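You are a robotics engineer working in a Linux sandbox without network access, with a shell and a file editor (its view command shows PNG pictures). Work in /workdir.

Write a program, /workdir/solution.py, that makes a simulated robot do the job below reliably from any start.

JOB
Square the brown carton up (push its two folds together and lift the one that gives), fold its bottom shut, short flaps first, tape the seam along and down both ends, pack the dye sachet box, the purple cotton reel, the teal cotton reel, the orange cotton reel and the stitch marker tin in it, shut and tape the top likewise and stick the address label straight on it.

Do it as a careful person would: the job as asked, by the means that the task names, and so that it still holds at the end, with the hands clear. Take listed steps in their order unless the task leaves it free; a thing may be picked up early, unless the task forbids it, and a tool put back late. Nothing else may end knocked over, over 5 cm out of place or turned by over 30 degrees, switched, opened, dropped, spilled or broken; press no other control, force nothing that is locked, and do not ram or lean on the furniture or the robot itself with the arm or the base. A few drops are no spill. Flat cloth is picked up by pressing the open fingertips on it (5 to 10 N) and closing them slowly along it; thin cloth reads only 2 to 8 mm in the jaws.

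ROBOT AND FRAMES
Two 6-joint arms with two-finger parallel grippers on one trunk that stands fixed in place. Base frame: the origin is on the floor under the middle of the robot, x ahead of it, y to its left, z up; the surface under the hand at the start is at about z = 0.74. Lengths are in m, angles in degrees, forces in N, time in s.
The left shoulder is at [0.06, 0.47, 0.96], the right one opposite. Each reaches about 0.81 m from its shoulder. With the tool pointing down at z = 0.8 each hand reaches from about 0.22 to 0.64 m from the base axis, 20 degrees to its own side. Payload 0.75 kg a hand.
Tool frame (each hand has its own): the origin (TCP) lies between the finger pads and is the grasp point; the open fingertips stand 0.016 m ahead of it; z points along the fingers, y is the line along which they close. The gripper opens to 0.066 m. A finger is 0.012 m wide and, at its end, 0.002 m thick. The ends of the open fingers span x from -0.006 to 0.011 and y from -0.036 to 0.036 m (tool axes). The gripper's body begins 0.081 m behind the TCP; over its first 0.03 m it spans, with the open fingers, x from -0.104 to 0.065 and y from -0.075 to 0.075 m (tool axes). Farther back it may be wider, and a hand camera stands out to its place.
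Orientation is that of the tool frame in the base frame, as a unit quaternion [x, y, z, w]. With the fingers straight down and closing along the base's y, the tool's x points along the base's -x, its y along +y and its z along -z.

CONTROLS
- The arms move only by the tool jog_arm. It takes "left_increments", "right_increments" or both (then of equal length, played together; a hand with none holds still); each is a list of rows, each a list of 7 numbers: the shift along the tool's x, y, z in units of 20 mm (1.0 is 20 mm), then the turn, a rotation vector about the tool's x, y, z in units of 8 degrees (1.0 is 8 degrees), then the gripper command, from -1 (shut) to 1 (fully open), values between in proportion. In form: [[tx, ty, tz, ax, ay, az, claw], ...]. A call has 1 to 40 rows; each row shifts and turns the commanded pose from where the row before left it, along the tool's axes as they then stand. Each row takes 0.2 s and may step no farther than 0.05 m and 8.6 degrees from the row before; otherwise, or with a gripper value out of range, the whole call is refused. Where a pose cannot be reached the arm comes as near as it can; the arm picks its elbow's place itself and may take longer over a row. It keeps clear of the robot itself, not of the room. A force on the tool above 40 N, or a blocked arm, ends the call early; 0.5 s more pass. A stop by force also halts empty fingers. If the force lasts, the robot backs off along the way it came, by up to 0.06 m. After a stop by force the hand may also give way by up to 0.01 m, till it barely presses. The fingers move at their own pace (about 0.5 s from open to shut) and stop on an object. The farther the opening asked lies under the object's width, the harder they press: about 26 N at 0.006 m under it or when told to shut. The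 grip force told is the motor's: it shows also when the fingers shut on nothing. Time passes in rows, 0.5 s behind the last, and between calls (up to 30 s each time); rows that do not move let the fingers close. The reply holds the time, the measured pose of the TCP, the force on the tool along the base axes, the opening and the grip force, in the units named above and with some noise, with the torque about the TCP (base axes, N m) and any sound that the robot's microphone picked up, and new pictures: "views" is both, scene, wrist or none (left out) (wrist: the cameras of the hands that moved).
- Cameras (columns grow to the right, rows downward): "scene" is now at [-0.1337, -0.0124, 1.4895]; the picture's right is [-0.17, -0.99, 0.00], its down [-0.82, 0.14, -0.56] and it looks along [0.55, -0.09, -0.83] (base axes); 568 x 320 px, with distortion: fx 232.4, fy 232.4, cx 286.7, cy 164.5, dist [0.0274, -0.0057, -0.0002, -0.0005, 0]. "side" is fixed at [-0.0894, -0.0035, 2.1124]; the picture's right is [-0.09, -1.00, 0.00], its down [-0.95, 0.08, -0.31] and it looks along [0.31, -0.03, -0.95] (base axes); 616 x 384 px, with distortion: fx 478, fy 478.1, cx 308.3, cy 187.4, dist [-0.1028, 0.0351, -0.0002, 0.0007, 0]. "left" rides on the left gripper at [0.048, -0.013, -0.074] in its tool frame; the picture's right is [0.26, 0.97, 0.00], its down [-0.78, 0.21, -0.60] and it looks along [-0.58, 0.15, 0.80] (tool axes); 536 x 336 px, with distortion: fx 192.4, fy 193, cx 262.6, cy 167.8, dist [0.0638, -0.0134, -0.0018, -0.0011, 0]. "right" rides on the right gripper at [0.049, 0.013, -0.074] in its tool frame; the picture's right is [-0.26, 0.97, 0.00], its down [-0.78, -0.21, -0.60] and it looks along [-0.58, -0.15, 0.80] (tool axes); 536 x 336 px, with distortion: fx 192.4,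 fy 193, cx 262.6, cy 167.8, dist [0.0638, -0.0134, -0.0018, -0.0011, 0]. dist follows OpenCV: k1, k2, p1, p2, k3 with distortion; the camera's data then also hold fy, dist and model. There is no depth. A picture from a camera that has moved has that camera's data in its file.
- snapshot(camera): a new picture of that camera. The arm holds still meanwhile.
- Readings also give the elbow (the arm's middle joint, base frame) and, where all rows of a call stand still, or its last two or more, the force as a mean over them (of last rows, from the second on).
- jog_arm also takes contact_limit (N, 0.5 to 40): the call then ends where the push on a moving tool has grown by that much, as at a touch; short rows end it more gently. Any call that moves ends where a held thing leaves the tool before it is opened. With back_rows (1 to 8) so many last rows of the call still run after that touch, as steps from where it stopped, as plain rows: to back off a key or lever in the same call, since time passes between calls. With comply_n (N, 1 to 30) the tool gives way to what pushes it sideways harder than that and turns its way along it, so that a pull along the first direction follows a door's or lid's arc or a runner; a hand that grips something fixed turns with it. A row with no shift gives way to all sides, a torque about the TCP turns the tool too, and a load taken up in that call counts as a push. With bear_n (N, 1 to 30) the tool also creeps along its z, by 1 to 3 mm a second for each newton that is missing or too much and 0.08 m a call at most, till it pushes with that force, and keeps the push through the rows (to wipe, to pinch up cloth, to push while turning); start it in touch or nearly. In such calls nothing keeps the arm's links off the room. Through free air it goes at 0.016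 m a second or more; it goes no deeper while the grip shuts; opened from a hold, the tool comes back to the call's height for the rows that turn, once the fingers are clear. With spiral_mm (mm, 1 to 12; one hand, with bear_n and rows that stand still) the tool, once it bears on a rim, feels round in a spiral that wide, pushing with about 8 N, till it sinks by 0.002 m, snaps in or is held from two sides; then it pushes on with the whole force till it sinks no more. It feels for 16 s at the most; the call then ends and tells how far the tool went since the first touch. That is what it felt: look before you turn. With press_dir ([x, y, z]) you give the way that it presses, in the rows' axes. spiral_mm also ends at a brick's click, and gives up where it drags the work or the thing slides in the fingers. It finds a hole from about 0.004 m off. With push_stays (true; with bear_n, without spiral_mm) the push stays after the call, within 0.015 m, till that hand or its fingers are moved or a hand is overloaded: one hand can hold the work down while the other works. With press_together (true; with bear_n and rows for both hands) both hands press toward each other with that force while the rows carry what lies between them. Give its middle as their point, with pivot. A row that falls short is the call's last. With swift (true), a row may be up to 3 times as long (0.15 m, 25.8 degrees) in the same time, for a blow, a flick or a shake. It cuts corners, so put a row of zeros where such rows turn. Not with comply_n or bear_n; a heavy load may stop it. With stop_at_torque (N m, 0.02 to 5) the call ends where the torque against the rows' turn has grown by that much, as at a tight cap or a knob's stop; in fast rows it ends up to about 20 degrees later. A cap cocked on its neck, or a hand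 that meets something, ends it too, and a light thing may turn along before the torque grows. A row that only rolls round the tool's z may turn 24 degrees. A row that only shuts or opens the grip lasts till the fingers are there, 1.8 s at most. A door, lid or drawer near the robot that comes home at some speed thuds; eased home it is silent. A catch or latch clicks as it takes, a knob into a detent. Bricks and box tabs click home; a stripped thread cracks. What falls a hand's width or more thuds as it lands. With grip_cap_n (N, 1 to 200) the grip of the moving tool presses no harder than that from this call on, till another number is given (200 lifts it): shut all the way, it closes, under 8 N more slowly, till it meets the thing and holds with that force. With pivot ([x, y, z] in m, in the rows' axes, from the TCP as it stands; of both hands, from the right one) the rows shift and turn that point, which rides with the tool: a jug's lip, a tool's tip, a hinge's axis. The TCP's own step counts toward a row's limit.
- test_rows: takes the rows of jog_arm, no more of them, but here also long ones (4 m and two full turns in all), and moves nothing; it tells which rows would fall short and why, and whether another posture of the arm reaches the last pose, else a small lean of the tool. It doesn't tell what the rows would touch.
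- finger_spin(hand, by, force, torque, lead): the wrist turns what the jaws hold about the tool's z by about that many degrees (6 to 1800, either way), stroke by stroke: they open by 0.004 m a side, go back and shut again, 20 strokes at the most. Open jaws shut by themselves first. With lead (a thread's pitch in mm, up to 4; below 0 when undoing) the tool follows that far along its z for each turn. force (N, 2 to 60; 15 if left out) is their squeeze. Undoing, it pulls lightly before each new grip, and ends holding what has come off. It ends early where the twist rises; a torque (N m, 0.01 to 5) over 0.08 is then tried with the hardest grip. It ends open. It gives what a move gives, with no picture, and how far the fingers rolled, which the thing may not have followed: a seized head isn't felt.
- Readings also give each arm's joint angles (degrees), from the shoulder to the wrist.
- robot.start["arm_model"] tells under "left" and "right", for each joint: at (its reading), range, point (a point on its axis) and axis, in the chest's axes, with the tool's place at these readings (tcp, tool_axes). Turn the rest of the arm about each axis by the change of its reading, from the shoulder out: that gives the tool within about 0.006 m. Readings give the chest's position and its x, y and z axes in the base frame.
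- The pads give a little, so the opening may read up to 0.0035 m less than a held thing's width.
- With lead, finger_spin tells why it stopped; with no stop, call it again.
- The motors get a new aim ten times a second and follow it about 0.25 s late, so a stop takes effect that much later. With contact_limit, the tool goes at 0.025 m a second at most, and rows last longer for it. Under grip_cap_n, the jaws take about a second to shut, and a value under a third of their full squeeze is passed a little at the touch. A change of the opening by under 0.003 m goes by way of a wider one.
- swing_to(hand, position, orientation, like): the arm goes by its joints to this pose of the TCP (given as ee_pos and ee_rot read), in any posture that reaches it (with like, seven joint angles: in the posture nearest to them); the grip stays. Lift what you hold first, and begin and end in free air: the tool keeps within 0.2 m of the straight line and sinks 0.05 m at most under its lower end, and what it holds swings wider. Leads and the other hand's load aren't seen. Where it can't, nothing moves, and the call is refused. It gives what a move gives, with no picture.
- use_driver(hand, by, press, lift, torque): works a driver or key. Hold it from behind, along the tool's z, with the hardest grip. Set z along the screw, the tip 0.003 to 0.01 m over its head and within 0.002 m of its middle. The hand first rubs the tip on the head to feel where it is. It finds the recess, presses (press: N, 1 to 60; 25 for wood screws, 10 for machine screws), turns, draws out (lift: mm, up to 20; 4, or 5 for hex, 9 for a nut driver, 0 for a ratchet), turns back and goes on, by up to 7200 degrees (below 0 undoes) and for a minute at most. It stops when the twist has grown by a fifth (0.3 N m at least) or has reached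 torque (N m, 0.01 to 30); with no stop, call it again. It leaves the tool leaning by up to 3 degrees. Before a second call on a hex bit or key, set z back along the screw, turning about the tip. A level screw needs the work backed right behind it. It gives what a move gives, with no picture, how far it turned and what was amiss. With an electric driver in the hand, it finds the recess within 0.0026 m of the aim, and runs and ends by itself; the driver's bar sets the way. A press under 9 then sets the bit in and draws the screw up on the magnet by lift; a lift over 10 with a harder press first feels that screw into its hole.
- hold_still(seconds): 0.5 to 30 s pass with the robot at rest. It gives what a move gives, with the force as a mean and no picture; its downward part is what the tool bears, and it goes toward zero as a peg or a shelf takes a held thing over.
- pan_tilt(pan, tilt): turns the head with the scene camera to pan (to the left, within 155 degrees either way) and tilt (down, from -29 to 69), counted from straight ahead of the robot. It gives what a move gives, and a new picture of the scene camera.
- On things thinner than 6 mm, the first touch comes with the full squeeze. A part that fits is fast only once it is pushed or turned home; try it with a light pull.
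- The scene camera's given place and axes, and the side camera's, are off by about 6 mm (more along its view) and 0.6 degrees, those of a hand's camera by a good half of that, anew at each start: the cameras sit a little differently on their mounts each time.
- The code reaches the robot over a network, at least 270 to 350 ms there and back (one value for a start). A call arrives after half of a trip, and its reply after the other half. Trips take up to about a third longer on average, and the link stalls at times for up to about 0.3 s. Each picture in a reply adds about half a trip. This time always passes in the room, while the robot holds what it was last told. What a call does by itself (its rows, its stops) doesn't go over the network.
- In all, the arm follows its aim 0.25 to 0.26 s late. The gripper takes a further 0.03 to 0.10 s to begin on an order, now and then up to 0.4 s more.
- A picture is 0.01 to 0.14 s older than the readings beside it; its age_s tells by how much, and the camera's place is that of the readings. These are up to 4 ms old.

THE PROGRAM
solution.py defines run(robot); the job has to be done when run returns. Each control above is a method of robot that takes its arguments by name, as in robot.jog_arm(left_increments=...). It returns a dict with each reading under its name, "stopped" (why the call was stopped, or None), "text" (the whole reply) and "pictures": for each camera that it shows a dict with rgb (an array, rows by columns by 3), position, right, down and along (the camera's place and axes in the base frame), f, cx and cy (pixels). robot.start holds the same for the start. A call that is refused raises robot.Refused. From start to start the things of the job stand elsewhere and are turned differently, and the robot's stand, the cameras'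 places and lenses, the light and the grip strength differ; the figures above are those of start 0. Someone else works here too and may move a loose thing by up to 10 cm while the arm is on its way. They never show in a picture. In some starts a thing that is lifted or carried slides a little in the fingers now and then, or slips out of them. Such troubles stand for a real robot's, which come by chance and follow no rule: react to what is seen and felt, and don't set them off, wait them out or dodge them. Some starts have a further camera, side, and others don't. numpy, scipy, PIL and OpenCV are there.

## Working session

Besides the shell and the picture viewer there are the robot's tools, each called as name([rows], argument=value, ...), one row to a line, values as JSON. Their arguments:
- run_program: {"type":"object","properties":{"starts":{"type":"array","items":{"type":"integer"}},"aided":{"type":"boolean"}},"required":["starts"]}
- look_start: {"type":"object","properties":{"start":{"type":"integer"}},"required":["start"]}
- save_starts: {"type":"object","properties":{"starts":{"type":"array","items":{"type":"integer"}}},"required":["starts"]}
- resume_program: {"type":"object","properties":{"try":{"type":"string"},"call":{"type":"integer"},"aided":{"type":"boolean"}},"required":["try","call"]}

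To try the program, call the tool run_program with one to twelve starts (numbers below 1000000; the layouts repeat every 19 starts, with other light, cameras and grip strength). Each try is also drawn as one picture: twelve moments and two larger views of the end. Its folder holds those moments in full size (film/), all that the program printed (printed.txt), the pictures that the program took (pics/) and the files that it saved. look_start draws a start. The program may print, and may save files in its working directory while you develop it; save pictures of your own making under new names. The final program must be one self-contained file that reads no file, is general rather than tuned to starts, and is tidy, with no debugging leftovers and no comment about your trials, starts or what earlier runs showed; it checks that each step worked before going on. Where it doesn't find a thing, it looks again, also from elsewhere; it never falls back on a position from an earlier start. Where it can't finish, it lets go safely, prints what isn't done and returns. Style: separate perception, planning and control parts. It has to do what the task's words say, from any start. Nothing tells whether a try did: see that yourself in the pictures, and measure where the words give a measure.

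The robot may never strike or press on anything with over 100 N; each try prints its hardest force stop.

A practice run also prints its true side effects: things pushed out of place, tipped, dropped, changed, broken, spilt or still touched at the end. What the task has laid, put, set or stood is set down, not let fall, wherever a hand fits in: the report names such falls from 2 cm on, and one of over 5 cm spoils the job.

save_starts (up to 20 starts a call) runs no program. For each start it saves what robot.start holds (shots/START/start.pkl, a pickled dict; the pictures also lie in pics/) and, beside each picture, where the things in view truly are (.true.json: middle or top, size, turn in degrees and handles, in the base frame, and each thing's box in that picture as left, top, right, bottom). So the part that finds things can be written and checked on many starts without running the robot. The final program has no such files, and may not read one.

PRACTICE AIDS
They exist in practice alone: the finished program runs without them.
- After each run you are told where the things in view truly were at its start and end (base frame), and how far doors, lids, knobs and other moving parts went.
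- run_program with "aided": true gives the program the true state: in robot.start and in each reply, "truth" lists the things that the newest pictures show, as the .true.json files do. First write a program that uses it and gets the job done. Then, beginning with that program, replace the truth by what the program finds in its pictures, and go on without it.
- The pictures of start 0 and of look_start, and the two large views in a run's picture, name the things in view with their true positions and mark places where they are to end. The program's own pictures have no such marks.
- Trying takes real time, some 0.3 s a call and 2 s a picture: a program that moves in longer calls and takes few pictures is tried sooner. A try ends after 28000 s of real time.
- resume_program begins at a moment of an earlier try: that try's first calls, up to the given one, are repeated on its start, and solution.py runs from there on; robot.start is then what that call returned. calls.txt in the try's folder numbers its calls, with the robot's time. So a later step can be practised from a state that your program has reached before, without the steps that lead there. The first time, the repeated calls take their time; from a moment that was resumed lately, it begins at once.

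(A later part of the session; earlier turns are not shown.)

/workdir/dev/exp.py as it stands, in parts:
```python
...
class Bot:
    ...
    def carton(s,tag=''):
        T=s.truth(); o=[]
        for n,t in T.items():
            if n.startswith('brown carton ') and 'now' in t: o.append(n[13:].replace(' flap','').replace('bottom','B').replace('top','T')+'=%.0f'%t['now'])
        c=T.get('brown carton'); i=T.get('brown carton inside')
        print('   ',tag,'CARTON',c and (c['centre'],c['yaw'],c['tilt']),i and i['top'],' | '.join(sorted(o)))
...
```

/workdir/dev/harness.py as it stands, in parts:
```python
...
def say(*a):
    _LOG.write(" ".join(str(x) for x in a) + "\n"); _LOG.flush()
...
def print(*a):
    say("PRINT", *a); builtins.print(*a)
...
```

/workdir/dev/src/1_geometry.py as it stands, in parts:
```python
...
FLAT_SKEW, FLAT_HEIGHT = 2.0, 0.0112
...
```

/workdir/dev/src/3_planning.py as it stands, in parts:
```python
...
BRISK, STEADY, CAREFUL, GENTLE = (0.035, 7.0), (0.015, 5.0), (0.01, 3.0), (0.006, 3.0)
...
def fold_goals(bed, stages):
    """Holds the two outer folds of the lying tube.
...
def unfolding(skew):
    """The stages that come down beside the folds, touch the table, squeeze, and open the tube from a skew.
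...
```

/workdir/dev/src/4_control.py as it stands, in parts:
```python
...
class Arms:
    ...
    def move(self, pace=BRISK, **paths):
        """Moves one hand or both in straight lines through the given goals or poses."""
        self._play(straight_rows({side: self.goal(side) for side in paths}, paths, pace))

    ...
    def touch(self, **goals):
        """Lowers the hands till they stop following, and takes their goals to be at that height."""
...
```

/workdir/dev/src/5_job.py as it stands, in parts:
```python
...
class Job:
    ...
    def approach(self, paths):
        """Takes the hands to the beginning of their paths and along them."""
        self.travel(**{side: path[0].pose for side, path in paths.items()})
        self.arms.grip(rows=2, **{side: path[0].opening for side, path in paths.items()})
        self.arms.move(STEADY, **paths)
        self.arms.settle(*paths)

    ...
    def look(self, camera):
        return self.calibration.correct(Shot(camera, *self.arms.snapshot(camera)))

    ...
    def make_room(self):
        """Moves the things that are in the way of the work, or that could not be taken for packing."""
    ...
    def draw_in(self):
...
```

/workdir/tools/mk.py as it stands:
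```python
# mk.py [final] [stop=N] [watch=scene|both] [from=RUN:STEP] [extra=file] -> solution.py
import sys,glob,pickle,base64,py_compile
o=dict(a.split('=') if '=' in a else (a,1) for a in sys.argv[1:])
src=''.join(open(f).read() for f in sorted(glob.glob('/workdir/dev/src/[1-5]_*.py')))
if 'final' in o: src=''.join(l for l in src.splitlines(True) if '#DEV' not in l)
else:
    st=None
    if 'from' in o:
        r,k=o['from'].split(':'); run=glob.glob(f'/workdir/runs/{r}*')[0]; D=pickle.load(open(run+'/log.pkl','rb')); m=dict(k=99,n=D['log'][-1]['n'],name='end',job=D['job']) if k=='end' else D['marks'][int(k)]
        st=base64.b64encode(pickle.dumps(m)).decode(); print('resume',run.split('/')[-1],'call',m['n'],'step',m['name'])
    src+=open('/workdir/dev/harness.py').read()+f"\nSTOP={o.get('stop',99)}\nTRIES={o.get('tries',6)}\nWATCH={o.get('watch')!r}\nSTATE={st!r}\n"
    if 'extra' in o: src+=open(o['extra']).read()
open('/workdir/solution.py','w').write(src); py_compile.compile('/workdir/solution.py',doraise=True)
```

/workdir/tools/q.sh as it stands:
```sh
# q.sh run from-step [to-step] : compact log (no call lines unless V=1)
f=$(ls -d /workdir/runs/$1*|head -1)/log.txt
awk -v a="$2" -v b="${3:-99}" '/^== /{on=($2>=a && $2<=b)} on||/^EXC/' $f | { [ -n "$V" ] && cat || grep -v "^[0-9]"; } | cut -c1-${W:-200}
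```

run_program(starts=[15,0,3,10], aided=true)

```text
start 15: the program ran to its end; ended at 249 s after 120 calls; force stops 2, the hardest at 67 N; side effects: none; picture: runs/071_start15/film.png
truly, at the start (base frame, m): brown carton middle [0.442, -0.045, 0.742], turned -90.0 degrees; dye sachet box middle [0.449, 0.183, 0.755], turned 10.0 degrees; brown carton inside top [0.397, -0.045, 0.818], turned -90.0 degrees; purple cotton reel middle [0.362, 0.306, 0.761], turned -159.0 degrees; teal cotton reel middle [0.337, 0.23, 0.761], turned -80.0 degrees; orange cotton reel middle [0.479, 0.308, 0.761], turned -128.0 degrees; stitch marker tin middle [0.38, 0.399, 0.753], turned 77.0 degrees; address label middle [0.562, 0.23, 0.815], turned -90.0 degrees; brown carton left bottom flap middle [0.357, -0.01, 0.748], turned to 0.0 degrees (shut 90.0, open 0.0); brown carton front bottom flap middle [0.353, -0.045, 0.742], turned to 0.0 degrees (shut 90.0, open 0.0); brown carton left wall middle [0.442, -0.01, 0.748], turned to 2.0 degrees (shut 90.0, open 0.0); brown carton back bottom flap middle [0.353, -0.195, 0.751], turned to 0.0 degrees (shut 90.0, open 0.0); brown carton left top flap middle [0.527, -0.01, 0.748], turned to 0.0 degrees (shut 90.0, open 0.0); brown carton back wall middle [0.442, -0.195, 0.751], turned to 178.0 degrees (shut 90.0, open 0.0); brown carton front top flap middle [0.531, -0.045, 0.742], turned to 0.0 degrees (shut 90.0, open 0.0); brown carton back top flap middle [0.531, -0.195, 0.751], turned to 0.0 degrees (shut 90.0, open 0.0)
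truly, at the end (base frame, m): brown carton middle [0.49, 0.04, 0.742], turned -95.0 degrees; dye sachet box middle [0.303, 0.388, 0.755], turned 90.0 degrees; brown carton inside top [0.445, 0.045, 0.819], turned -95.0 degrees; purple cotton reel middle [0.362, 0.306, 0.761], turned -159.0 degrees; teal cotton reel middle [0.337, 0.23, 0.761], turned -80.0 degrees; orange cotton reel middle [0.479, 0.308, 0.761], turned -128.0 degrees; stitch marker tin middle [0.38, 0.399, 0.753], turned 77.0 degrees; address label middle [0.564, 0.227, 0.815], turned -88.0 degrees; brown carton left wall middle [0.493, 0.079, 0.766], turned to 15.9 degrees (shut 90.0, open 0.0); brown carton right wall middle [0.472, -0.142, 0.762], turned to 15.9 degrees (shut 90.0, open 0.0); label feeder middle [0.59, 0.228, 0.777], turned -88.0 degrees; brown carton left bottom flap middle [0.409, 0.087, 0.766], turned to 0.3 degrees (shut 90.0, open 0.0); brown carton left top flap middle [0.578, 0.07, 0.766], turned to 0.1 degrees (shut 90.0, open 0.0); brown carton right top flap middle [0.557, -0.15, 0.762], turned to 0.1 degrees (shut 90.0, open 0.0); brown carton right bottom flap middle [0.388, -0.133, 0.762], turned to -0.0 degrees (shut 90.0, open 0.0); brown carton back wall middle [0.476, -0.103, 0.787], turned to 164.1 degrees (shut 90.0, open 0.0)
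truly, parts that move: brown carton left bottom flap turns from 90 (shut) to 0 (open) degrees: 0 at the start, 0 to 0.3 on the way, 0.3 at the end; brown carton front bottom flap turns from 90 (shut) to 0 (open) degrees: 0 at the start, -0.1 to 0 on the way, -0.1 at the end; brown carton left wall turns from 90 (shut) to 0 (open) degrees: 2 at the start, 2 to 54.8 on the way, 15.9 at the end; brown carton back bottom flap turns from 90 (shut) to 0 (open) degrees: 0 at the start, 0 to 0.1 on the way, 0.1 at the end; brown carton left top flap turns from 90 (shut) to 0 (open) degrees: 0 at the start, 0 to 0.1 on the way, 0.1 at the end; brown carton back wall turns from 90 (shut) to 0 (open) degrees: 178 at the start, 125.2 to 178 on the way, 164.1 at the end; brown carton front top flap turns from 90 (shut) to 0 (open) degrees: 0 at the start, 0 to 0.5 on the way, 0.5 at the end; brown carton back top flap turns from 90 (shut) to 0 (open) degrees: 0 at the start, 0 to 0 on the way, 0 at the end
Trying again: stopped in row 3 (right hand): the arm was blocked (hand on something outside).
Trying again: stopped in row 5 (left hand): the force on the tool passed its limit at 64 N (the readings are from after the stop).

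start 0: the program ran to its end; ended at 249 s after 119 calls; force stops 0; side effects: none; picture: runs/071_start0/film.png
truly, at the start (base frame, m): brown carton middle [0.423, -0.14, 0.742], turned -93.0 degrees; dye sachet box middle [0.375, 0.277, 0.755], turned 152.0 degrees; brown carton inside top [0.378, -0.138, 0.818], turned -93.0 degrees; purple cotton reel middle [0.33, 0.113, 0.761], turned -58.0 degrees; teal cotton reel middle [0.291, 0.198, 0.761], turned 88.0 degrees; orange cotton reel middle [0.391, 0.032, 0.761], turned 100.0 degrees; stitch marker tin middle [0.533, 0.047, 0.753], turned 99.0 degrees; address label middle [0.478, 0.156, 0.815], turned -92.0 degrees; brown carton left bottom flap middle [0.34, -0.1, 0.748], turned to 0.0 degrees (shut 90.0, open 0.0); brown carton front bottom flap middle [0.334, -0.135, 0.742], turned to 0.0 degrees (shut 90.0, open 0.0); brown carton left wall middle [0.425, -0.105, 0.748], turned to 2.0 degrees (shut 90.0, open 0.0); label feeder middle [0.504, 0.155, 0.777], turned -92.0 degrees; brown carton back bottom flap middle [0.326, -0.285, 0.751], turned to 0.0 degrees (shut 90.0, open 0.0); brown carton back wall middle [0.415, -0.29, 0.751], turned to 178.0 degrees (shut 90.0, open 0.0); brown carton left top flap middle [0.51, -0.11, 0.748], turned to 0.0 degrees (shut 90.0, open 0.0); brown carton front top flap middle [0.512, -0.145, 0.742], turned to 0.0 degrees (shut 90.0, open 0.0)
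truly, at the end (base frame, m): brown carton middle [0.423, -0.14, 0.742], turned -93.0 degrees; dye sachet box middle [0.375, 0.277, 0.755], turned 152.0 degrees; brown carton inside top [0.378, -0.138, 0.818], turned -93.0 degrees; purple cotton reel middle [0.39, 0.19, 0.761], turned -13.0 degrees; teal cotton reel middle [0.291, 0.198, 0.761], turned 88.0 degrees; orange cotton reel middle [0.479, 0.277, 0.761], turned 70.0 degrees; stitch marker tin middle [0.533, 0.047, 0.753], turned 99.0 degrees; address label middle [0.478, 0.156, 0.815], turned -92.0 degrees; brown carton left top flap middle [0.51, -0.11, 0.748], turned to 0.0 degrees (shut 90.0, open 0.0); label feeder middle [0.504, 0.155, 0.777], turned -92.0 degrees; brown carton left wall middle [0.425, -0.105, 0.748], turned to 2.0 degrees (shut 90.0, open 0.0); brown carton front top flap middle [0.512, -0.145, 0.742], turned to 0.0 degrees (shut 90.0, open 0.0); brown carton left bottom flap middle [0.34, -0.1, 0.748], turned to 0.0 degrees (shut 90.0, open 0.0); brown carton front bottom flap middle [0.334, -0.135, 0.742], turned to 0.0 degrees (shut 90.0, open 0.0); leaflet middle [0.649, -0.241, 0.873], turned -90.0 degrees; brown carton back top flap middle [0.503, -0.295, 0.751], turned to 0.0 degrees (shut 90.0, open 0.0)
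truly, parts that move: brown carton left bottom flap turns from 90 (shut) to 0 (open) degrees: 0 at the start, 0 to 0 on the way, 0 at the end; brown carton front bottom flap turns from 90 (shut) to 0 (open) degrees: 0 at the start, 0 to 0 on the way, 0 at the end; brown carton left wall turns from 90 (shut) to 0 (open) degrees: 2 at the start, 2 to 2 on the way, 2 at the end; brown carton back bottom flap turns from 90 (shut) to 0 (open) degrees: 0 at the start, 0 to 0 on the way, 0 at the end; brown carton back wall turns from 90 (shut) to 0 (open) degrees: 178 at the start, 178 to 178 on the way, 178 at the end; brown carton left top flap turns from 90 (shut) to 0 (open) degrees: 0 at the start, 0 to 0 on the way, 0 at the end; brown carton front top flap turns from 90 (shut) to 0 (open) degrees: 0 at the start, 0 to 0 on the way, 0 at the end; brown carton back top flap turns from 90 (shut) to 0 (open) degrees: 0 at the start, 0 to 0 on the way, 0 at the end
Trying again: the stitch marker tin is not where it was.
Trying again: the stitch marker tin is not where it was.

start 3: the program ran to its end; ended at 1306 s after 575 calls; force stops 0; side effects: none; picture: runs/071_start3/film.png
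truly, at the start (base frame, m): brown carton middle [0.342, -0.245, 0.742], turned -90.0 degrees; dye sachet box middle [0.337, 0.106, 0.755], turned 144.0 degrees; brown carton inside top [0.297, -0.245, 0.818], turned -90.0 degrees; purple cotton reel middle [0.311, 0.19, 0.761], turned -174.0 degrees; teal cotton reel middle [0.237, 0.03, 0.761], turned -80.0 degrees; orange cotton reel middle [0.364, -0.047, 0.761], turned -165.0 degrees; stitch marker tin middle [0.432, -0.097, 0.753], turned 177.0 degrees; address label middle [0.462, 0.03, 0.815], turned -90.0 degrees; label feeder middle [0.488, 0.03, 0.777], turned -90.0 degrees; brown carton back wall middle [0.342, -0.395, 0.751], turned to 178.0 degrees (shut 90.0, open 0.0); brown carton back top flap middle [0.431, -0.395, 0.751], turned to 0.0 degrees (shut 90.0, open 0.0); brown carton front top flap middle [0.431, -0.245, 0.742], turned to 0.0 degrees (shut 90.0, open 0.0); brown carton left wall middle [0.342, -0.21, 0.748], turned to 2.0 degrees (shut 90.0, open 0.0); brown carton left top flap middle [0.427, -0.21, 0.748], turned to 0.0 degrees (shut 90.0, open 0.0); brown carton back bottom flap middle [0.253, -0.395, 0.751], turned to 0.0 degrees (shut 90.0, open 0.0); brown carton front bottom flap middle [0.253, -0.245, 0.742], turned to 0.0 degrees (shut 90.0, open 0.0)
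truly, at the end (base frame, m): brown carton middle [0.446, -0.148, 0.792], turned -37.0 degrees; dye sachet box middle [0.35, -0.215, 0.762], turned 55.0 degrees; brown carton inside top [0.4, -0.209, 0.748], turned -37.0 degrees; purple cotton reel middle [0.389, -0.26, 0.766], turned -151.0 degrees; teal cotton reel middle [0.427, -0.212, 0.767], turned 142.0 degrees; orange cotton reel middle [0.411, -0.164, 0.767], turned -64.0 degrees; stitch marker tin middle [0.418, -0.186, 0.801], turned 154.0 degrees; address label middle [0.423, -0.185, 0.845], turned -127.0 degrees; brown carton back top flap middle [0.382, -0.244, 0.843], turned to 90.5 degrees (shut 90.0, open 0.0); brown carton back wall middle [0.359, -0.275, 0.792], turned to 92.5 degrees (shut 90.0, open 0.0); brown carton right top flap middle [0.461, -0.257, 0.83], turned to 103.4 degrees (shut 90.0, open 0.0); brown carton front top flap middle [0.423, -0.179, 0.843], turned to 90.7 degrees (shut 90.0, open 0.0); brown carton left top flap middle [0.343, -0.165, 0.83], turned to 104.2 degrees (shut 90.0, open 0.0); brown carton left wall middle [0.312, -0.144, 0.792], turned to 87.5 degrees (shut 90.0, open 0.0); brown carton right wall middle [0.492, -0.278, 0.792], turned to 87.5 degrees (shut 90.0, open 0.0); brown carton back bottom flap middle [0.382, -0.244, 0.742], turned to 90.1 degrees (shut 90.0, open 0.0)
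truly, parts that move: brown carton back wall turns from 90 (shut) to 0 (open) degrees: 178 at the start, 45 to 178 on the way, 92.5 at the end; brown carton back top flap turns from 90 (shut) to 0 (open) degrees: 0 at the start, -78.1 to 90.7 on the way, 90.5 at the end; brown carton front top flap turns from 90 (shut) to 0 (open) degrees: 0 at the start, -75.8 to 90.7 on the way, 90.7 at the end; brown carton left wall turns from 90 (shut) to 0 (open) degrees: 2 at the start, 2 to 135 on the way, 87.5 at the end; brown carton left top flap turns from 90 (shut) to 0 (open) degrees: 0 at the start, 0 to 172 on the way, 104.2 at the end; brown carton back bottom flap turns from 90 (shut) to 0 (open) degrees: 0 at the start, -1.5 to 90.7 on the way, 90.1 at the end; brown carton front bottom flap turns from 90 (shut) to 0 (open) degrees: 0 at the start, -1.5 to 90.7 on the way, 90.1 at the end; brown carton left bottom flap turns from 90 (shut) to 0 (open) degrees: 0 at the start, 0 to 172 on the way, 89.8 at the end
Trying again: the teal cotton reel is not where it was.
Trying again: stopped in row 5 (left hand): the held thing left the tool.
Trying again: the tape gun is not where it was.
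Trying again: the carton is not to be seen as it should be.
Trying again: the carton is not to be seen as it should be.

start 10: the program ran to its end; ended at 906 s after 420 calls; force stops 0; side effects: none; picture: runs/071_start10/film.png
truly, at the start (base frame, m): brown carton middle [0.392, -0.195, 0.742], turned -90.0 degrees; dye sachet box middle [0.415, 0.146, 0.755], turned -175.0 degrees; brown carton inside top [0.347, -0.195, 0.818], turned -90.0 degrees; purple cotton reel middle [0.404, 0.007, 0.761], turned 70.0 degrees; teal cotton reel middle [0.302, 0.127, 0.761], turned -179.0 degrees; orange cotton reel middle [0.474, 0.215, 0.761], turned 111.0 degrees; stitch marker tin middle [0.329, 0.013, 0.753], turned 104.0 degrees; address label middle [0.512, 0.08, 0.815], turned -90.0 degrees; brown carton left wall middle [0.392, -0.16, 0.748], turned to 2.0 degrees (shut 90.0, open 0.0); brown carton left top flap middle [0.477, -0.16, 0.748], turned to 0.0 degrees (shut 90.0, open 0.0); brown carton front top flap middle [0.481, -0.195, 0.742], turned to 0.0 degrees (shut 90.0, open 0.0); brown carton left bottom flap middle [0.307, -0.16, 0.748], turned to 0.0 degrees (shut 90.0, open 0.0); brown carton front bottom flap middle [0.303, -0.195, 0.742], turned to 0.0 degrees (shut 90.0, open 0.0); brown carton back wall middle [0.392, -0.345, 0.751], turned to 178.0 degrees (shut 90.0, open 0.0); brown carton back top flap middle [0.481, -0.345, 0.751], turned to 0.0 degrees (shut 90.0, open 0.0); brown carton back bottom flap middle [0.303, -0.345, 0.751], turned to 0.0 degrees (shut 90.0, open 0.0)
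truly, at the end (base frame, m): brown carton middle [0.387, 0.001, 0.792], turned -90.0 degrees; dye sachet box middle [0.276, 0.026, 0.762], turned 0.0 degrees; brown carton inside top [0.31, 0.001, 0.748], turned -90.0 degrees; purple cotton reel middle [0.265, -0.029, 0.767], turned -95.0 degrees; teal cotton reel middle [0.323, -0.024, 0.767], turned -143.0 degrees; orange cotton reel middle [0.359, 0.025, 0.767], turned 171.0 degrees; stitch marker tin middle [0.331, -0.001, 0.801], turned 133.0 degrees; address label middle [0.512, 0.08, 0.815], turned -90.0 degrees; brown carton right top flap middle [0.311, -0.114, 0.877], turned to -0.0 degrees (shut 90.0, open 0.0); brown carton left top flap middle [0.31, 0.109, 0.877], turned to 0.0 degrees (shut 90.0, open 0.0); brown carton right wall middle [0.311, -0.114, 0.792], turned to 87.4 degrees (shut 90.0, open 0.0); brown carton left wall middle [0.31, 0.109, 0.792], turned to 87.4 degrees (shut 90.0, open 0.0); brown carton right bottom flap middle [0.309, -0.076, 0.746], turned to 90.0 degrees (shut 90.0, open 0.0); brown carton left bottom flap middle [0.311, 0.071, 0.746], turned to 90.0 degrees (shut 90.0, open 0.0); brown carton front top flap middle [0.41, 0.001, 0.873], turned to -37.8 degrees (shut 90.0, open 0.0); brown carton back top flap middle [0.209, -0.006, 0.873], turned to -39.3 degrees (shut 90.0, open 0.0)
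truly, parts that move: brown carton left wall turns from 90 (shut) to 0 (open) degrees: 2 at the start, 2 to 135 on the way, 87.4 at the end; brown carton left top flap turns from 90 (shut) to 0 (open) degrees: 0 at the start, 0 to 0 on the way, 0 at the end; brown carton front top flap turns from 90 (shut) to 0 (open) degrees: 0 at the start, -77 to 0.5 on the way, -37.8 at the end; brown carton left bottom flap turns from 90 (shut) to 0 (open) degrees: 0 at the start, 0 to 172 on the way, 90 at the end; brown carton front bottom flap turns from 90 (shut) to 0 (open) degrees: 0 at the start, -1.5 to 90.7 on the way, 90.3 at the end; brown carton back wall turns from 90 (shut) to 0 (open) degrees: 178 at the start, 45 to 178 on the way, 92.6 at the end; brown carton back top flap turns from 90 (shut) to 0 (open) degrees: 0 at the start, -79.6 to 1.3 on the way, -39.3 at the end; brown carton back bottom flap turns from 90 (shut) to 0 (open) degrees: 0 at the start, 0 to 90.7 on the way, 90.3 at the end
Trying again: the stitch marker tin is not where it was.
Trying again: the carton is not where it was.
Trying again: the carton is not where it was.
```

```bash
cd /workdir; W=150 tools/q.sh 071_start3 1 | grep -v "lane\|confirm in\|TEXT heard\|>> roller\|before in"
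```

```text
== 1 square the carton (call 43)
   pick dye sachet box 0 4 left
    dye sachet box ([0.344, 0.106], -35) 0.88
    dye sachet box ([0.344, 0.106], -35) 0.87
   pick teal cotton reel 0 4 left
    teal cotton reel ([0.246, 0.03], 0) 0.83
    teal cotton reel ([0.238, -0.032], 0) 0.52
PRINT Trying again: the teal cotton reel is not where it was.
   @ make_room:2089 pick:2073 sight:1996
   carton [ 0.3483 -0.3188  0.746 ] -90.1 2.3 [0. 0. 0. 0.]
    stitch marker tin None 0.33
   pick teal cotton reel 0 4 left
    teal cotton reel ([0.237, -0.033], 0) 0.82
    teal cotton reel ([0.238, -0.033], 0) 0.64
   pick orange cotton reel -12 2.2 left
    orange cotton reel ([0.368, -0.046], 0) 0.88
    orange cotton reel ([0.368, -0.047], 0) 0.84
   pick stitch marker tin 0 4 right
    stitch marker tin ([0.438, -0.097], 0) 0.91
    stitch marker tin ([0.439, -0.097], 0) 0.80
   pick stitch marker tin -12 4 left
    stitch marker tin ([0.359, 0.005], 0) 0.86
    stitch marker tin ([0.359, 0.005], 0) 0.83
   carton [ 0.349  -0.3195  0.7459] -90.5 2.2 [0. 0. 0. 0.]
    purple cotton reel None 0.16
      touch r 2.8
   carton [ 0.3254 -0.2677  0.7457] -87.3 2.1 [0. 0. 0. 0.]
    orange cotton reel None 0.34
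    stitch marker tin None 0.04
      touch l -0.3 r 1.5
   carton [ 0.3192 -0.2217  0.8174] -86.9 82.9 [0. 0. 0. 0.]
    orange cotton reel None 0.24
== 2 stand it on its top (call 176)
   carton [0.309  0.0017 0.8665] -87.8 85.7 [ 1.  0. -0. -0.]
    address label None 0.13
    orange cotton reel None 0.07
    dye sachet box None 0.31
== 3 fold the bottom's short flaps (call 189)
    TEXT stopped in row 5 (left hand): the held thing left the tool; the commanded pose is now the measured one
    TEXT stopped (left hand): the held thing left the tool; the commanded pose is now the measured one
PRINT Trying again: stopped in row 5 (left hand): the held thing left the tool.
   @ <lambda>:1852 fold_short_flaps:2178 move:1720
   carton [ 0.312  -0.0014  0.8665] -90.3 88.0 [-1. 98. -0. 98.]
    address label None 0.02
    orange cotton reel None 0.19
   carton [ 0.331  -0.0934  0.8665] -35.5 87.9 [-2. 98. -1. 98.]
    address label None 0.23
    orange cotton reel None 0.29
    stitch marker tin None 0.26
== 4 fold the bottom's long flaps (call 221)
   carton [ 0.3386 -0.0895  0.8665] -35.0 86.8 [46. 98. 47. 98.]
    stitch marker tin None 0.31
== 5 tape the bottom (call 233)
    tape gun ([0.371, -0.656], 10) 0.75
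      gun fit [-0.0064 -0.0001 -0.0019  0.0556 -0.9827  0.0164] [62, 23] 0.9411764705882353
   carton [ 0.3381 -0.0897  0.8665] -34.9 87.1 [90. 90. 90. 90.]
   tape [1. 1. 1.]
== 6 turn the carton upright (call 280)
   carton [0.3125 0.0016 0.792 ] -92.4 91.8 [ 2.  1.  0. -0.]
    address label None 0.32
    teal cotton reel None 0.21
== 7 open the top wide (call 296)
   carton [0.3151 0.0017 0.792 ] -91.9 92.4 [-38.   1. -35.  -1.]
    address label None 0.00
    teal cotton reel None 0.27
    stitch marker tin None 0.33
== 8 pack the dye sachet box (call 308)
   pick dye sachet box -16 1.4 left
    dye sachet box ([0.401, 0.201], -90) 0.75
    dye sachet box ([0.401, 0.201], -90) 0.63
    [('dye sa', [-26, -41, 22], 8)]
== 9 pack the purple cotton reel (call 327)
   pick purple cotton reel -20 2.9 left
    purple cotton reel ([0.321, 0.19], 0) 0.90
    purple cotton reel ([0.322, 0.191], 0) 0.84
    [('purple', [22, -55, 27], 6)]
== 10 pack the teal cotton reel (call 344)
   pick teal cotton reel -10 4 left
    teal cotton reel ([0.476, 0.202], 0) 0.90
    teal cotton reel ([0.476, 0.202], 0) 0.86
    [('teal c', [22, 7, 27], 6)]
== 11 pack the orange cotton reel (call 364)
   pick orange cotton reel -20 4 left
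    orange cotton reel ([0.553, 0.155], 0) 0.84
    orange cotton reel ([0.553, 0.156], 0) 0.81
    [('orange', [-19, 35, 27], 6)]
== 12 pack the stitch marker tin (call 384)
   pick stitch marker tin -12 3.4 left
    stitch marker tin ([0.595, 0.231], 0) 0.76
    stitch marker tin ([0.594, 0.231], 0) 0.70
    [('stitch', [1, 21, 61], 0)]
   carton [0.3147 0.0003 0.792 ] -92.1 93.0 [-39.   2. -33.  -1.]
    address label None 0.00
== 13 fold the top's short flaps (call 409)
   carton [ 0.3551 -0.1029  0.792 ] -33.8 91.6 [-39.  98. -36.  98.]
== 14 fold the top's long flaps (call 425)
   carton [ 0.358  -0.0998  0.792 ] -33.5 91.6 [47. 98. 48. 98.]
== 15 tape the top (call 436)
    tape gun ([0.369, -0.643], 20) 0.70
PRINT Trying again: the tape gun is not where it was.
   @ tape:2226 take_gun:2211 sight:1996
   carton [ 0.3573 -0.0995  0.792 ] -33.7 92.9 [46. 98. 48. 98.]
    tape gun ([0.37, -0.643], 20) 0.70
      gun fit [-0.0091 -0.0005 -0.0029  0.0422 -0.0543  0.0129] [58, 30] 0.9090909090909091
   carton [ 0.3576 -0.1004  0.792 ] -33.7 92.4 [90. 90. 90. 90.]
   tape [1. 1. 1.]
== 16 stick the label on (call 492)
   askew -10 [ 0.36 -0.17] False
      touch r 1.7
   carton [ 0.3605 -0.1714  0.792 ] -34.0 92.3 [90. 90. 90. 90.]
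    address label None 0.30
   askew -10 [ 0.36 -0.17] True
    address label ([0.47, 0.029], 0) 0.80
PRINT Trying again: the carton is not to be seen as it should be.
   @ label:2306 observe_carton:2019
PRINT Trying again: the carton is not to be seen as it should be.
   @ take_stock:1952 observe_carton:2019
EXC Failure the carton is not to be seen as it should be @ take_stock:1952 observe_carton:2019
```

View /workdir/runs/071_start3/film.png

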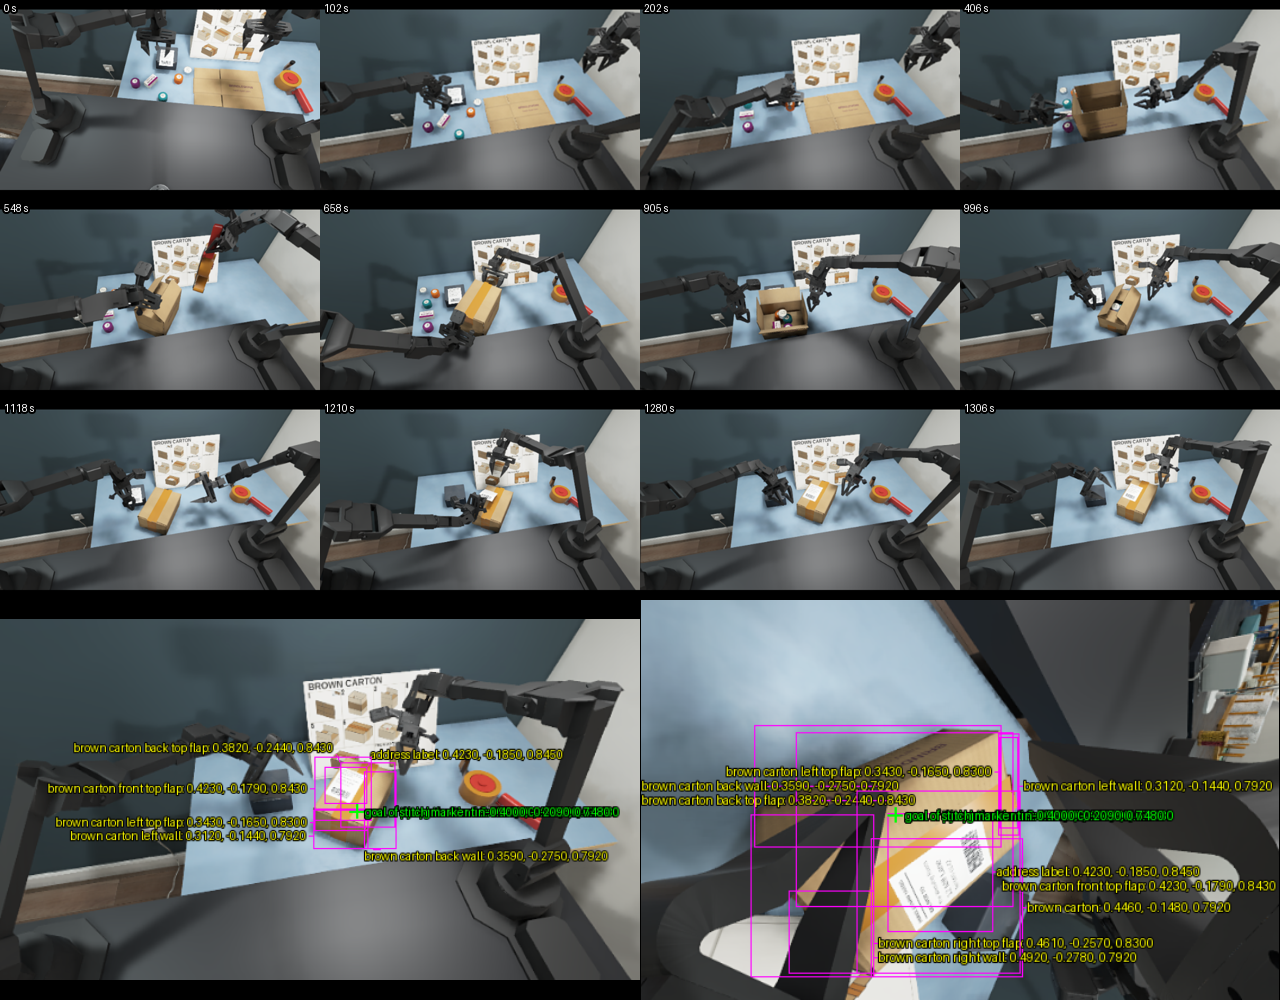

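```bash
cd /workdir; V=1 W=170 tools/q.sh 071_start15 1 | grep -v "lane\|confirm in\|TEXT heard\|>> roller\|before in" | sed -n '14,50p'; echo; W=150 tools/q.sh 071_start0 1 | tail -8;  W=150 tools/q.sh 071_start10 12 | tail -22
```

```text
58 t129 put_back:2060 jog_ | l [0.301 0.387 0.878] e[1 2 0] r0.2 o0.0564
59 t130 look_at:2023 jog_ | l [0.302 0.387 0.879] e[2 2 1] r0.4 | r [ 0.303 -0.58   1.065] e[3 0 5] r0.7
   carton [ 0.4378 -0.1221  0.7455] -90.0 1.9 [0. 0. 0. 0.]
65 t144 approach:1888 jog_ | l [0.44  0.086 0.815] e[ 2 -1  1] r0.3 | r [ 0.438 -0.334  0.815] e[ 0 -2  1] r0.4
66 t146 approach:1889 jog_ | l [0.437 0.087 0.766] e[-1  0  0] r0.2 | r [ 0.438 -0.334  0.767] e[ 1 -2  1] r0.3
68 t148 square:2139 jog_ | l [0.436 0.088 0.756] e[-2  1 -1] r0.2 | r [ 0.437 -0.334  0.756] e[-1 -2 -1] r0.3
69 t149 square:2139 jog_ | l [0.436 0.088 0.756] e[-1  1 -1] r0.2 | r [ 0.438 -0.334  0.756] e[ 0 -2  0] r0.3
70 t150 square:2139 jog_ | l [0.436 0.088 0.758] e[-1  1  1] r0.2 | r [ 0.437 -0.334  0.757] e[-1 -2  0] r0.4
71 t151 square:2139 jog_ | r [ 0.437 -0.334  0.758] e[ 0 -2  1] r0.4
72 t152 square:2139 jog_ | r [ 0.437 -0.334  0.761] e[ 0 -2  4] r0.4
      touch l -0.2 r -2.3
73 t154 square:2140 jog_ | l [0.435 0.067 0.758] e[-3 -5  1] r0.2 F[3 8 3] T0.46 | r [ 0.437 -0.313  0.759] e[-1  4  0] r0.1 F[ -2 -11   2] T0.31
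74 t163 square:2141 jog_ | l [0.436 0.061 0.817] e[ -2  58 -91] r26.0 F[ 4 -2 -3] T0.31 | r [ 0.437 -0.219  0.891] e[ -1 -53  -4] r26.9 F[ 2 -1  4] T0.27
75 t168 square:2141 jog_ | l [0.486 0.051 0.91 ] e[49 48  2] r6.5 F[ 0 26 -5] T1.03 | r [ 0.468 -0.215  0.889] e[ 31 -49  -6] r6.4 F[ -7 -25   2] T0.57
76 t169 square:2142 jog_ | l [0.486 0.053 0.906] e[ 48 -55  96] r44.4 | r [ 0.469 -0.215  0.889] e[ 31   1 -70] r28.5
    TEXT stopped in row 3 (right hand): the arm was blocked (hand on something outside); the commanded pose is now the measured one
77 t170 square:2142 swin | l [0.486 0.053 0.907] e[0 0 1] r0.2
78 t171 square:2142 swin | r [ 0.469 -0.216  0.887] e[0 0 0] r0.4
PRINT Trying again: stopped in row 3 (right hand): the arm was blocked (hand on something outside).
   @ square:2142 move:1720 _play:1804
79 t173 let_go:1901 jog_ | l [0.487 0.053 0.907] e[1 0 1] r0.2
80 t174 let_go:1901 jog_ | r [ 0.469 -0.216  0.888] e[1 0 1] r0.3
81 t176 let_go:1904 jog_ | l [0.485 0.07  0.989] e[1 1 3] r0.5
82 t179 let_go:1904 jog_ | r [ 0.467 -0.23   0.974] e[-1  0  2] r0.5
85 t188 look_at:2023 jog_ | l [0.302 0.581 1.06 ] e[2 1 0] r0.1 | r [ 0.302 -0.579  1.062] e[2 1 2] r0.5
   carton [ 0.4786 -0.0334  0.7635] -95.5 15.9 [0. 0. 0. 0.]
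90 t198 look_at:2023 jog_ | l [0.396 0.086 0.97 ] e[2 0 1] r0.2 | r [ 0.394 -0.197  0.968] e[ 1  3 -1] r0.3
   carton [ 0.479  -0.0334  0.7632] -95.4 15.7 [0. 0. 0. 0.]
96 t207 approach:1888 jog_ | l [0.495 0.168 0.822] e[-3 -5  7] r0.5 | r [ 0.46  -0.246  0.813] e[ 1 -1 -1] r0.2
97 t209 approach:1889 jog_ | l [0.496 0.166 0.822] e[-3 -7 55] r1.4 | r [ 0.457 -0.248  0.789] e[-2 -3 22] r1.3
    TEXT stopped in row 5 (left hand): the force on the tool passed its limit at 64 N (the readings are from after the stop); the commanded pose is now the measured one
98 t210 approach:1889 swin | l [0.496 0.166 0.822] e[0 0 0] r0.2
99 t211 approach:1889 swin | r [ 0.458 -0.248  0.789] e[1 0 1] r0.1
PRINT Trying again: stopped in row 5 (left hand): the force on the tool passed its limit at 64 N (the readings are from after the stop).
   @ square:2137 approach:1889 move:1720
100 t213 let_go:1901 jog_ | l [0.496 0.166 0.823] e[1 0 1] r0.2
101 t214 let_go:1901 jog_ | r [ 0.458 -0.248  0.789] e[1 0 1] r0.1

    orange cotton reel None 0.06
    stitch marker tin None 0.13
    stitch marker tin None 0.07
    stitch marker tin ([0.532, 0.047], 0) 0.88
   pick stitch marker tin -45 1.2 right
    stitch marker tin ([0.53, 0.046], 0) 0.45
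    stitch marker tin None 0.31
EXC Failure the stitch marker tin is not where it was @ make_room:2089 pick:2073 sight:1996
   carton [ 0.3119 -0.0014  0.792 ] -90.1 93.9 [-39.   2. -36.   1.]
    stitch marker tin ([0.375, 0.248], 0) 0.90
   pick stitch marker tin -12 4 left
    stitch marker tin ([0.375, 0.249], 0) 0.84
    stitch marker tin ([0.375, 0.249], 0) 0.79
    [('stitch', [0, 19, 61], 3)]
      confirm in 0.973 around 0.05 223 0.97
   carton [ 0.3118 -0.0018  0.792 ] -90.1 93.3 [-40.   2. -36.   1.]
    address label None 0.21
== 13 fold the top's short flaps (call 382)
      before in 0.920 around 0.00
PRINT Trying again: the carton is not where it was.
   @ <lambda>:1856 fold_short_flaps:2176 expect:2002
      confirm in 0.970 around 0.05 217 0.98
   carton [ 0.3116 -0.0014  0.792 ] -90.3 93.9 [-39.   2. -36.   1.]
      before in 0.921 around 0.00
PRINT Trying again: the carton is not where it was.
   @ <lambda>:1856 fold_short_flaps:2176 expect:2002
      confirm in 0.969 around 0.05 201 0.96
   carton [ 0.3116 -0.0013  0.792 ] -90.1 93.9 [-40.   2. -36.   1.]
      before in 0.921 around 0.00
EXC Failure the carton is not where it was @ <lambda>:1856 fold_short_flaps:2176 expect:2002
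```

```bash
cd /workdir; V=1 W=170 tools/q.sh 068_start15 2 2 | head -16;  V=1 W=170 tools/q.sh 071_start10 1 1 | grep -A12 "before in" | tail -12; V=1 W=170 tools/q.sh 071_start3 1 1 | grep -A12 "before in" | tail -13; ls runs/071_start15/film
```

```text
== 2 square the carton (call 63)
65 t145 approach:1886 jog_ | l [0.439 0.086 0.818] e[ 1 -1  1] r0.2 | r [ 0.439 -0.334  0.818] e[ 1 -2  1] r0.3
66 t147 approach:1887 jog_ | l [0.437 0.087 0.766] e[-1  0  1] r0.1 | r [ 0.439 -0.333  0.766] e[ 2 -1  1] r0.2
67 t148 square:2136 jog_ | r [ 0.436 -0.333  0.764] e[-1  0 -1] r0.5
68 t149 square:2136 jog_ | l [0.44  0.087 0.766] e[2 0 1] r0.3 | r [ 0.438 -0.331  0.766] e[0 1 1] r0.2
69 t151 square:2136 jog_ | l [0.438 0.087 0.764] e[ 0  0 -1] r0.5
      before in 1.000 around 0.00
71 t152 square:2138 jog_ | l [0.437 0.088 0.756] e[-1  1 -1] r0.6 | r [ 0.44  -0.332  0.759] e[2 1 2] r0.3
72 t153 square:2138 jog_ | l [0.437 0.088 0.756] e[-1  1 -1] r0.6 | r [ 0.44  -0.332  0.759] e[2 1 2] r0.3
73 t154 square:2138 jog_ | l [0.437 0.088 0.758] e[-1  1  1] r0.6 | r [ 0.44  -0.331  0.759] e[2 1 2] r0.4
74 t155 square:2138 jog_ | r [ 0.44  -0.331  0.759] e[2 1 2] r0.3
75 t156 square:2138 jog_ | r [ 0.44  -0.331  0.761] e[2 1 4] r0.4
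      touch l -0.1 r -1.8
76 t159 square:2139 jog_ | l [0.437 0.069 0.757] e[-1 -3  0] r0.2 F[5 6 5] T0.53 | r [ 0.437 -0.313  0.764] e[0 5 1] r0.3 F[ -6 -12   3] T0.16
77 t168 square:2140 jog_ | l [0.437 0.061 0.824] e[ -1  59 -84] r23.6 F[0 1 2] T0.31 | r [ 0.439 -0.22   0.895] e[  1 -53   1] r24.9 F[ 1 -2  6] T0.19
78 t173 square:2140 jog_ | l [0.449 0.012 0.909] e[11  9  1] r1.1 F[ 0  8 -6] T0.63 | r [ 0.447 -0.18   0.895] e[  9 -14   0] r1.6 F[ -7 -11   3] T0.46
133 t259 square:2139 jog_ | l [ 0.339 -0.036  0.758] e[ 0 -2  1] r0.3 | r [ 0.361 -0.452  0.755] e[-3  1 -2] r0.6
134 t260 square:2139 jog_ | l [ 0.339 -0.037  0.758] e[ 0 -2  1] r0.4 | r [ 0.361 -0.452  0.757] e[-2  1  0] r0.3
135 t261 square:2139 jog_ | l [ 0.339 -0.037  0.758] e[ 0 -2  1] r0.4
136 t262 square:2139 jog_ | l [ 0.339 -0.037  0.76 ] e[ 0 -3  3] r0.6
      touch l -0.5 r 1.5
137 t265 square:2140 jog_ | l [ 0.337 -0.054  0.758] e[-3 -4  1] r0.2 F[-4 14  3] T0.41 | r [ 0.365 -0.437  0.761] e[2 1 1] r0.4 F[ 4 -9 -6] T0.34
138 t274 square:2141 jog_ | l [ 0.342 -0.056  0.815] e[ -2  63 -93] r26.4 F[ 5  0 -6] T0.40 | r [ 0.361 -0.344  0.895] e[  7 -56   0] r26.6 F[ 0 -4 11] T0.22
139 t278 square:2141 jog_ | l [ 0.356 -0.11   0.903] e[12  8 -5] r1.7 F[-4 19 -7] T0.73 | r [ 0.364 -0.307  0.894] e[ 10 -19  -1] r3.3 F[  2 -18   4] T0.43
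140 t285 square:2142 jog_ | l [ 0.338 -0.016  0.813] e[ 0 -2  3] r0.6 | r [ 0.357 -0.337  0.96 ] e[0 0 0] r0.2
141 t286 look_at:2023 jog_ | l [ 0.337 -0.016  0.813] e[-1 -2  3] r0.6 | r [ 0.358 -0.337  0.961] e[1 0 1] r0.3
      confirm in 0.999 around 0.13 219 0.97
   carton [ 0.3472 -0.1937  0.8175] -86.4 83.6 [0. 0. 0. 0.]
      before in 0.998 around 0.00
164 t340 square:2139 jog_ | l [ 0.316 -0.061  0.756] e[ 0 -3 -1] r0.3 | r [ 0.334 -0.477  0.757] e[-1  0  0] r0.4
165 t342 square:2139 jog_ | l [ 0.316 -0.062  0.757] e[ 0 -4  0] r0.5 | r [ 0.335 -0.477  0.758] e[-1  0  1] r0.3
166 t342 square:2139 jog_ | l [ 0.316 -0.062  0.758] e[ 0 -3  1] r0.5 | r [ 0.335 -0.478  0.76 ] e[ 0 -1  3] r0.2
167 t344 square:2139 jog_ | l [ 0.316 -0.062  0.76 ] e[ 0 -3  3] r0.7
      touch l -0.3 r 1.5
168 t346 square:2140 jog_ | l [ 0.317 -0.077  0.757] e[ 0 -3  0] r0.6 F[ 0 10  6] T0.32 | r [ 0.335 -0.459  0.761] e[1 3 2] r0.3 F[  5 -10  -5] T0.17
169 t355 square:2141 jog_ | l [ 0.32  -0.08   0.816] e[  0  63 -92] r24.4 F[ 3  0 -5] T0.24 | r [ 0.333 -0.366  0.895] e[  5 -54   0] r25.1 F[ 0 -3 10] T0.25
170 t360 square:2141 jog_ | l [ 0.337 -0.132  0.897] e[ 17  10 -11] r2.1 F[-6 25 -1] T0.87 | r [ 0.337 -0.328  0.896] e[ 10 -16   1] r3.3 F[  1 -20   4] T0.55
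171 t366 square:2142 jog_ | l [ 0.315 -0.038  0.809] e[ 1  0 -1] r0.4 | r [ 0.331 -0.36   0.961] e[2 1 1] r0.5
172 t368 look_at:2023 jog_ | l [ 0.315 -0.038  0.809] e[ 1  0 -1] r0.3 | r [ 0.331 -0.36   0.961] e[2 1 2] r0.6
      confirm in 0.999 around 0.11 190 0.99
   carton [ 0.3192 -0.2217  0.8174] -86.9 82.9 [0. 0. 0. 0.]
00_0s.png
01_7s.png
02_30s.png
03_49s.png
04_68s.png
05_102s.png
06_129s.png
07_146s.png
08_173s.png
09_194s.png
10_226s.png
11_249s.png
```

```bash
cd /workdir; python3 - <<'E'
import cv2,numpy as np
a=[cv2.imread(f'runs/071_start15/film/{n}.png') for n in ('07_146s','08_173s','09_194s')]
print(a[0].shape)
h,w=a[0].shape[:2]
cv2.imwrite('view/a.png',np.hstack([cv2.resize(i[int(h*.1):int(h*.75),int(w*.2):int(w*.75)],(520,380),interpolation=cv2.INTER_CUBIC) for i in a]))
E
```

```text
(400, 640, 3)
```

View /workdir/view/a.png

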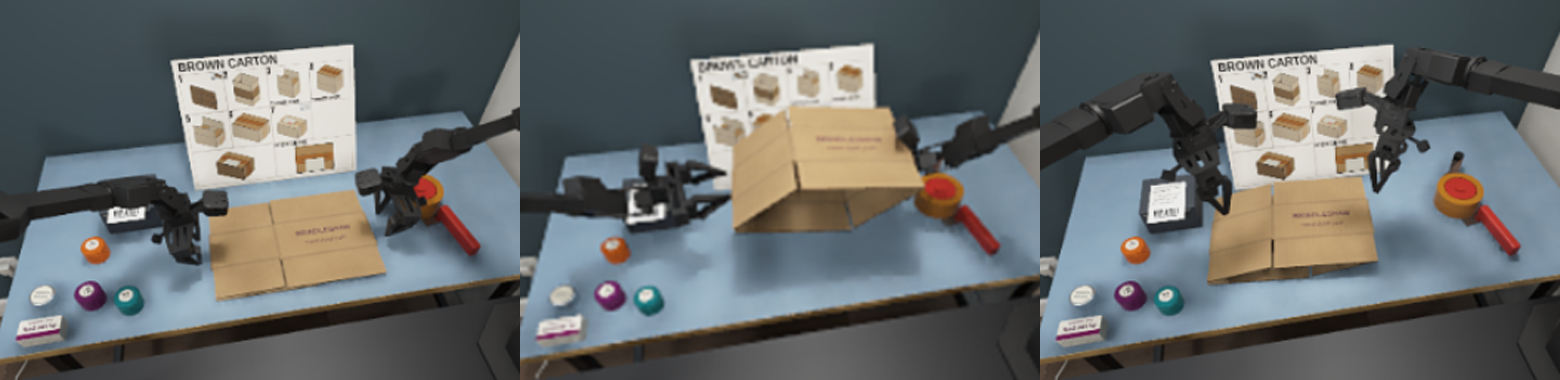

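```bash
cd /workdir; cat > dev/x6.py <<'E'
def extra(job):
    job.make_room(); job.draw_in()
    arms, bed = job.arms, job.carton.bed()
    a, t, s, b = unfolding(FLAT_SKEW)
    job.approach(fold_goals(bed, a))
    arms.touch(**fold_goals(bed, t))
    arms.move(GENTLE, **fold_goals(bed, s + b[:2]))
    mid = lambda p, q: tuple(tuple((np.array(u) + v) / 2) if isinstance(u, tuple) else (u + v) / 2 for u, v in zip(p, q))
    for stage in [b[2], b[3], mid(b[3], b[4]), b[4], mid(b[4], b[5]), b[5], mid(b[5], b[6])]:
        say(stage)
        arms.move(GENTLE, **fold_goals(bed, [stage]))
        job.look("left"); job.look("right")
        T = {t["name"]: t for t in arms.robot.last.get("truth", [])}
        w = T.get("brown carton left wall") or T["brown carton right wall"]; c = T["brown carton"]
        say("    ", c["centre"], c["yaw"], c["tilt"], w["now"])
E
python3 tools/mk.py from=071_start15:1 stop=1 extra=dev/x6.py
```

```text
resume 071_start15 call 43 step square the carton
```

resume_program(try="071_start15", call=43, aided=true)

```text
start 15: the program ran to its end; ended at 165 s after 49 calls; force stops 0; side effects: yarn carton is still touched; yarn carton right is still touched; yarn carton left is still touched; picture: runs/072_start15/film.png
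truly, at the start (base frame, m): brown carton middle [0.442, -0.045, 0.742], turned -90.0 degrees; dye sachet box middle [0.449, 0.183, 0.755], turned 10.0 degrees; brown carton inside top [0.397, -0.045, 0.818], turned -90.0 degrees; purple cotton reel middle [0.362, 0.306, 0.761], turned -159.0 degrees; teal cotton reel middle [0.337, 0.23, 0.761], turned -80.0 degrees; orange cotton reel middle [0.479, 0.308, 0.761], turned -128.0 degrees; stitch marker tin middle [0.38, 0.399, 0.753], turned 77.0 degrees; address label middle [0.562, 0.23, 0.815], turned -90.0 degrees; brown carton left bottom flap middle [0.357, -0.01, 0.748], turned to 0.0 degrees (shut 90.0, open 0.0); brown carton front bottom flap middle [0.353, -0.045, 0.742], turned to 0.0 degrees (shut 90.0, open 0.0); brown carton left wall middle [0.442, -0.01, 0.748], turned to 2.0 degrees (shut 90.0, open 0.0); brown carton back bottom flap middle [0.353, -0.195, 0.751], turned to 0.0 degrees (shut 90.0, open 0.0); brown carton left top flap middle [0.527, -0.01, 0.748], turned to 0.0 degrees (shut 90.0, open 0.0); brown carton back wall middle [0.442, -0.195, 0.751], turned to 178.0 degrees (shut 90.0, open 0.0); brown carton front top flap middle [0.531, -0.045, 0.742], turned to 0.0 degrees (shut 90.0, open 0.0); brown carton back top flap middle [0.531, -0.195, 0.751], turned to 0.0 degrees (shut 90.0, open 0.0)
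truly, at the end (base frame, m): brown carton middle [0.442, -0.05, 0.775], turned -90.0 degrees; dye sachet box middle [0.303, 0.388, 0.755], turned 91.0 degrees; brown carton inside top [0.397, -0.074, 0.848], turned -90.0 degrees; purple cotton reel middle [0.362, 0.306, 0.761], turned -159.0 degrees; teal cotton reel middle [0.337, 0.23, 0.761], turned -80.0 degrees; orange cotton reel middle [0.479, 0.308, 0.761], turned -128.0 degrees; stitch marker tin middle [0.38, 0.399, 0.753], turned 77.0 degrees; address label middle [0.562, 0.23, 0.815], turned -90.0 degrees; brown carton left wall middle [0.441, 0.03, 0.882], turned to 87.6 degrees (shut 90.0, open 0.0); brown carton right wall middle [0.441, -0.183, 0.813], turned to 87.6 degrees (shut 90.0, open 0.0); brown carton left bottom flap middle [0.357, 0.03, 0.882], turned to 0.0 degrees (shut 90.0, open 0.0); brown carton left top flap middle [0.526, 0.03, 0.882], turned to 0.0 degrees (shut 90.0, open 0.0); brown carton back wall middle [0.441, -0.103, 0.92], turned to 92.4 degrees (shut 90.0, open 0.0); brown carton right top flap middle [0.526, -0.183, 0.813], turned to -0.0 degrees (shut 90.0, open 0.0); brown carton right bottom flap middle [0.356, -0.183, 0.813], turned to -0.0 degrees (shut 90.0, open 0.0); brown carton back top flap middle [0.53, -0.103, 0.92], turned to 0.0 degrees (shut 90.0, open 0.0)
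truly, parts that move: brown carton left bottom flap turns from 90 (shut) to 0 (open) degrees: 0 at the start, 0 to 0 on the way, 0 at the end; brown carton front bottom flap turns from 90 (shut) to 0 (open) degrees: 0 at the start, 0 to 0.1 on the way, 0.1 at the end; brown carton left wall turns from 90 (shut) to 0 (open) degrees: 2 at the start, 2 to 87.6 on the way, 87.6 at the end; brown carton back bottom flap turns from 90 (shut) to 0 (open) degrees: 0 at the start, 0 to 0 on the way, 0 at the end; brown carton left top flap turns from 90 (shut) to 0 (open) degrees: 0 at the start, 0 to 0 on the way, 0 at the end; brown carton back wall turns from 90 (shut) to 0 (open) degrees: 178 at the start, 92.4 to 178 on the way, 92.4 at the end; brown carton front top flap turns from 90 (shut) to 0 (open) degrees: 0 at the start, 0 to 0 on the way, 0 at the end; brown carton back top flap turns from 90 (shut) to 0 (open) degrees: 0 at the start, 0 to 0 on the way, 0 at the end
```

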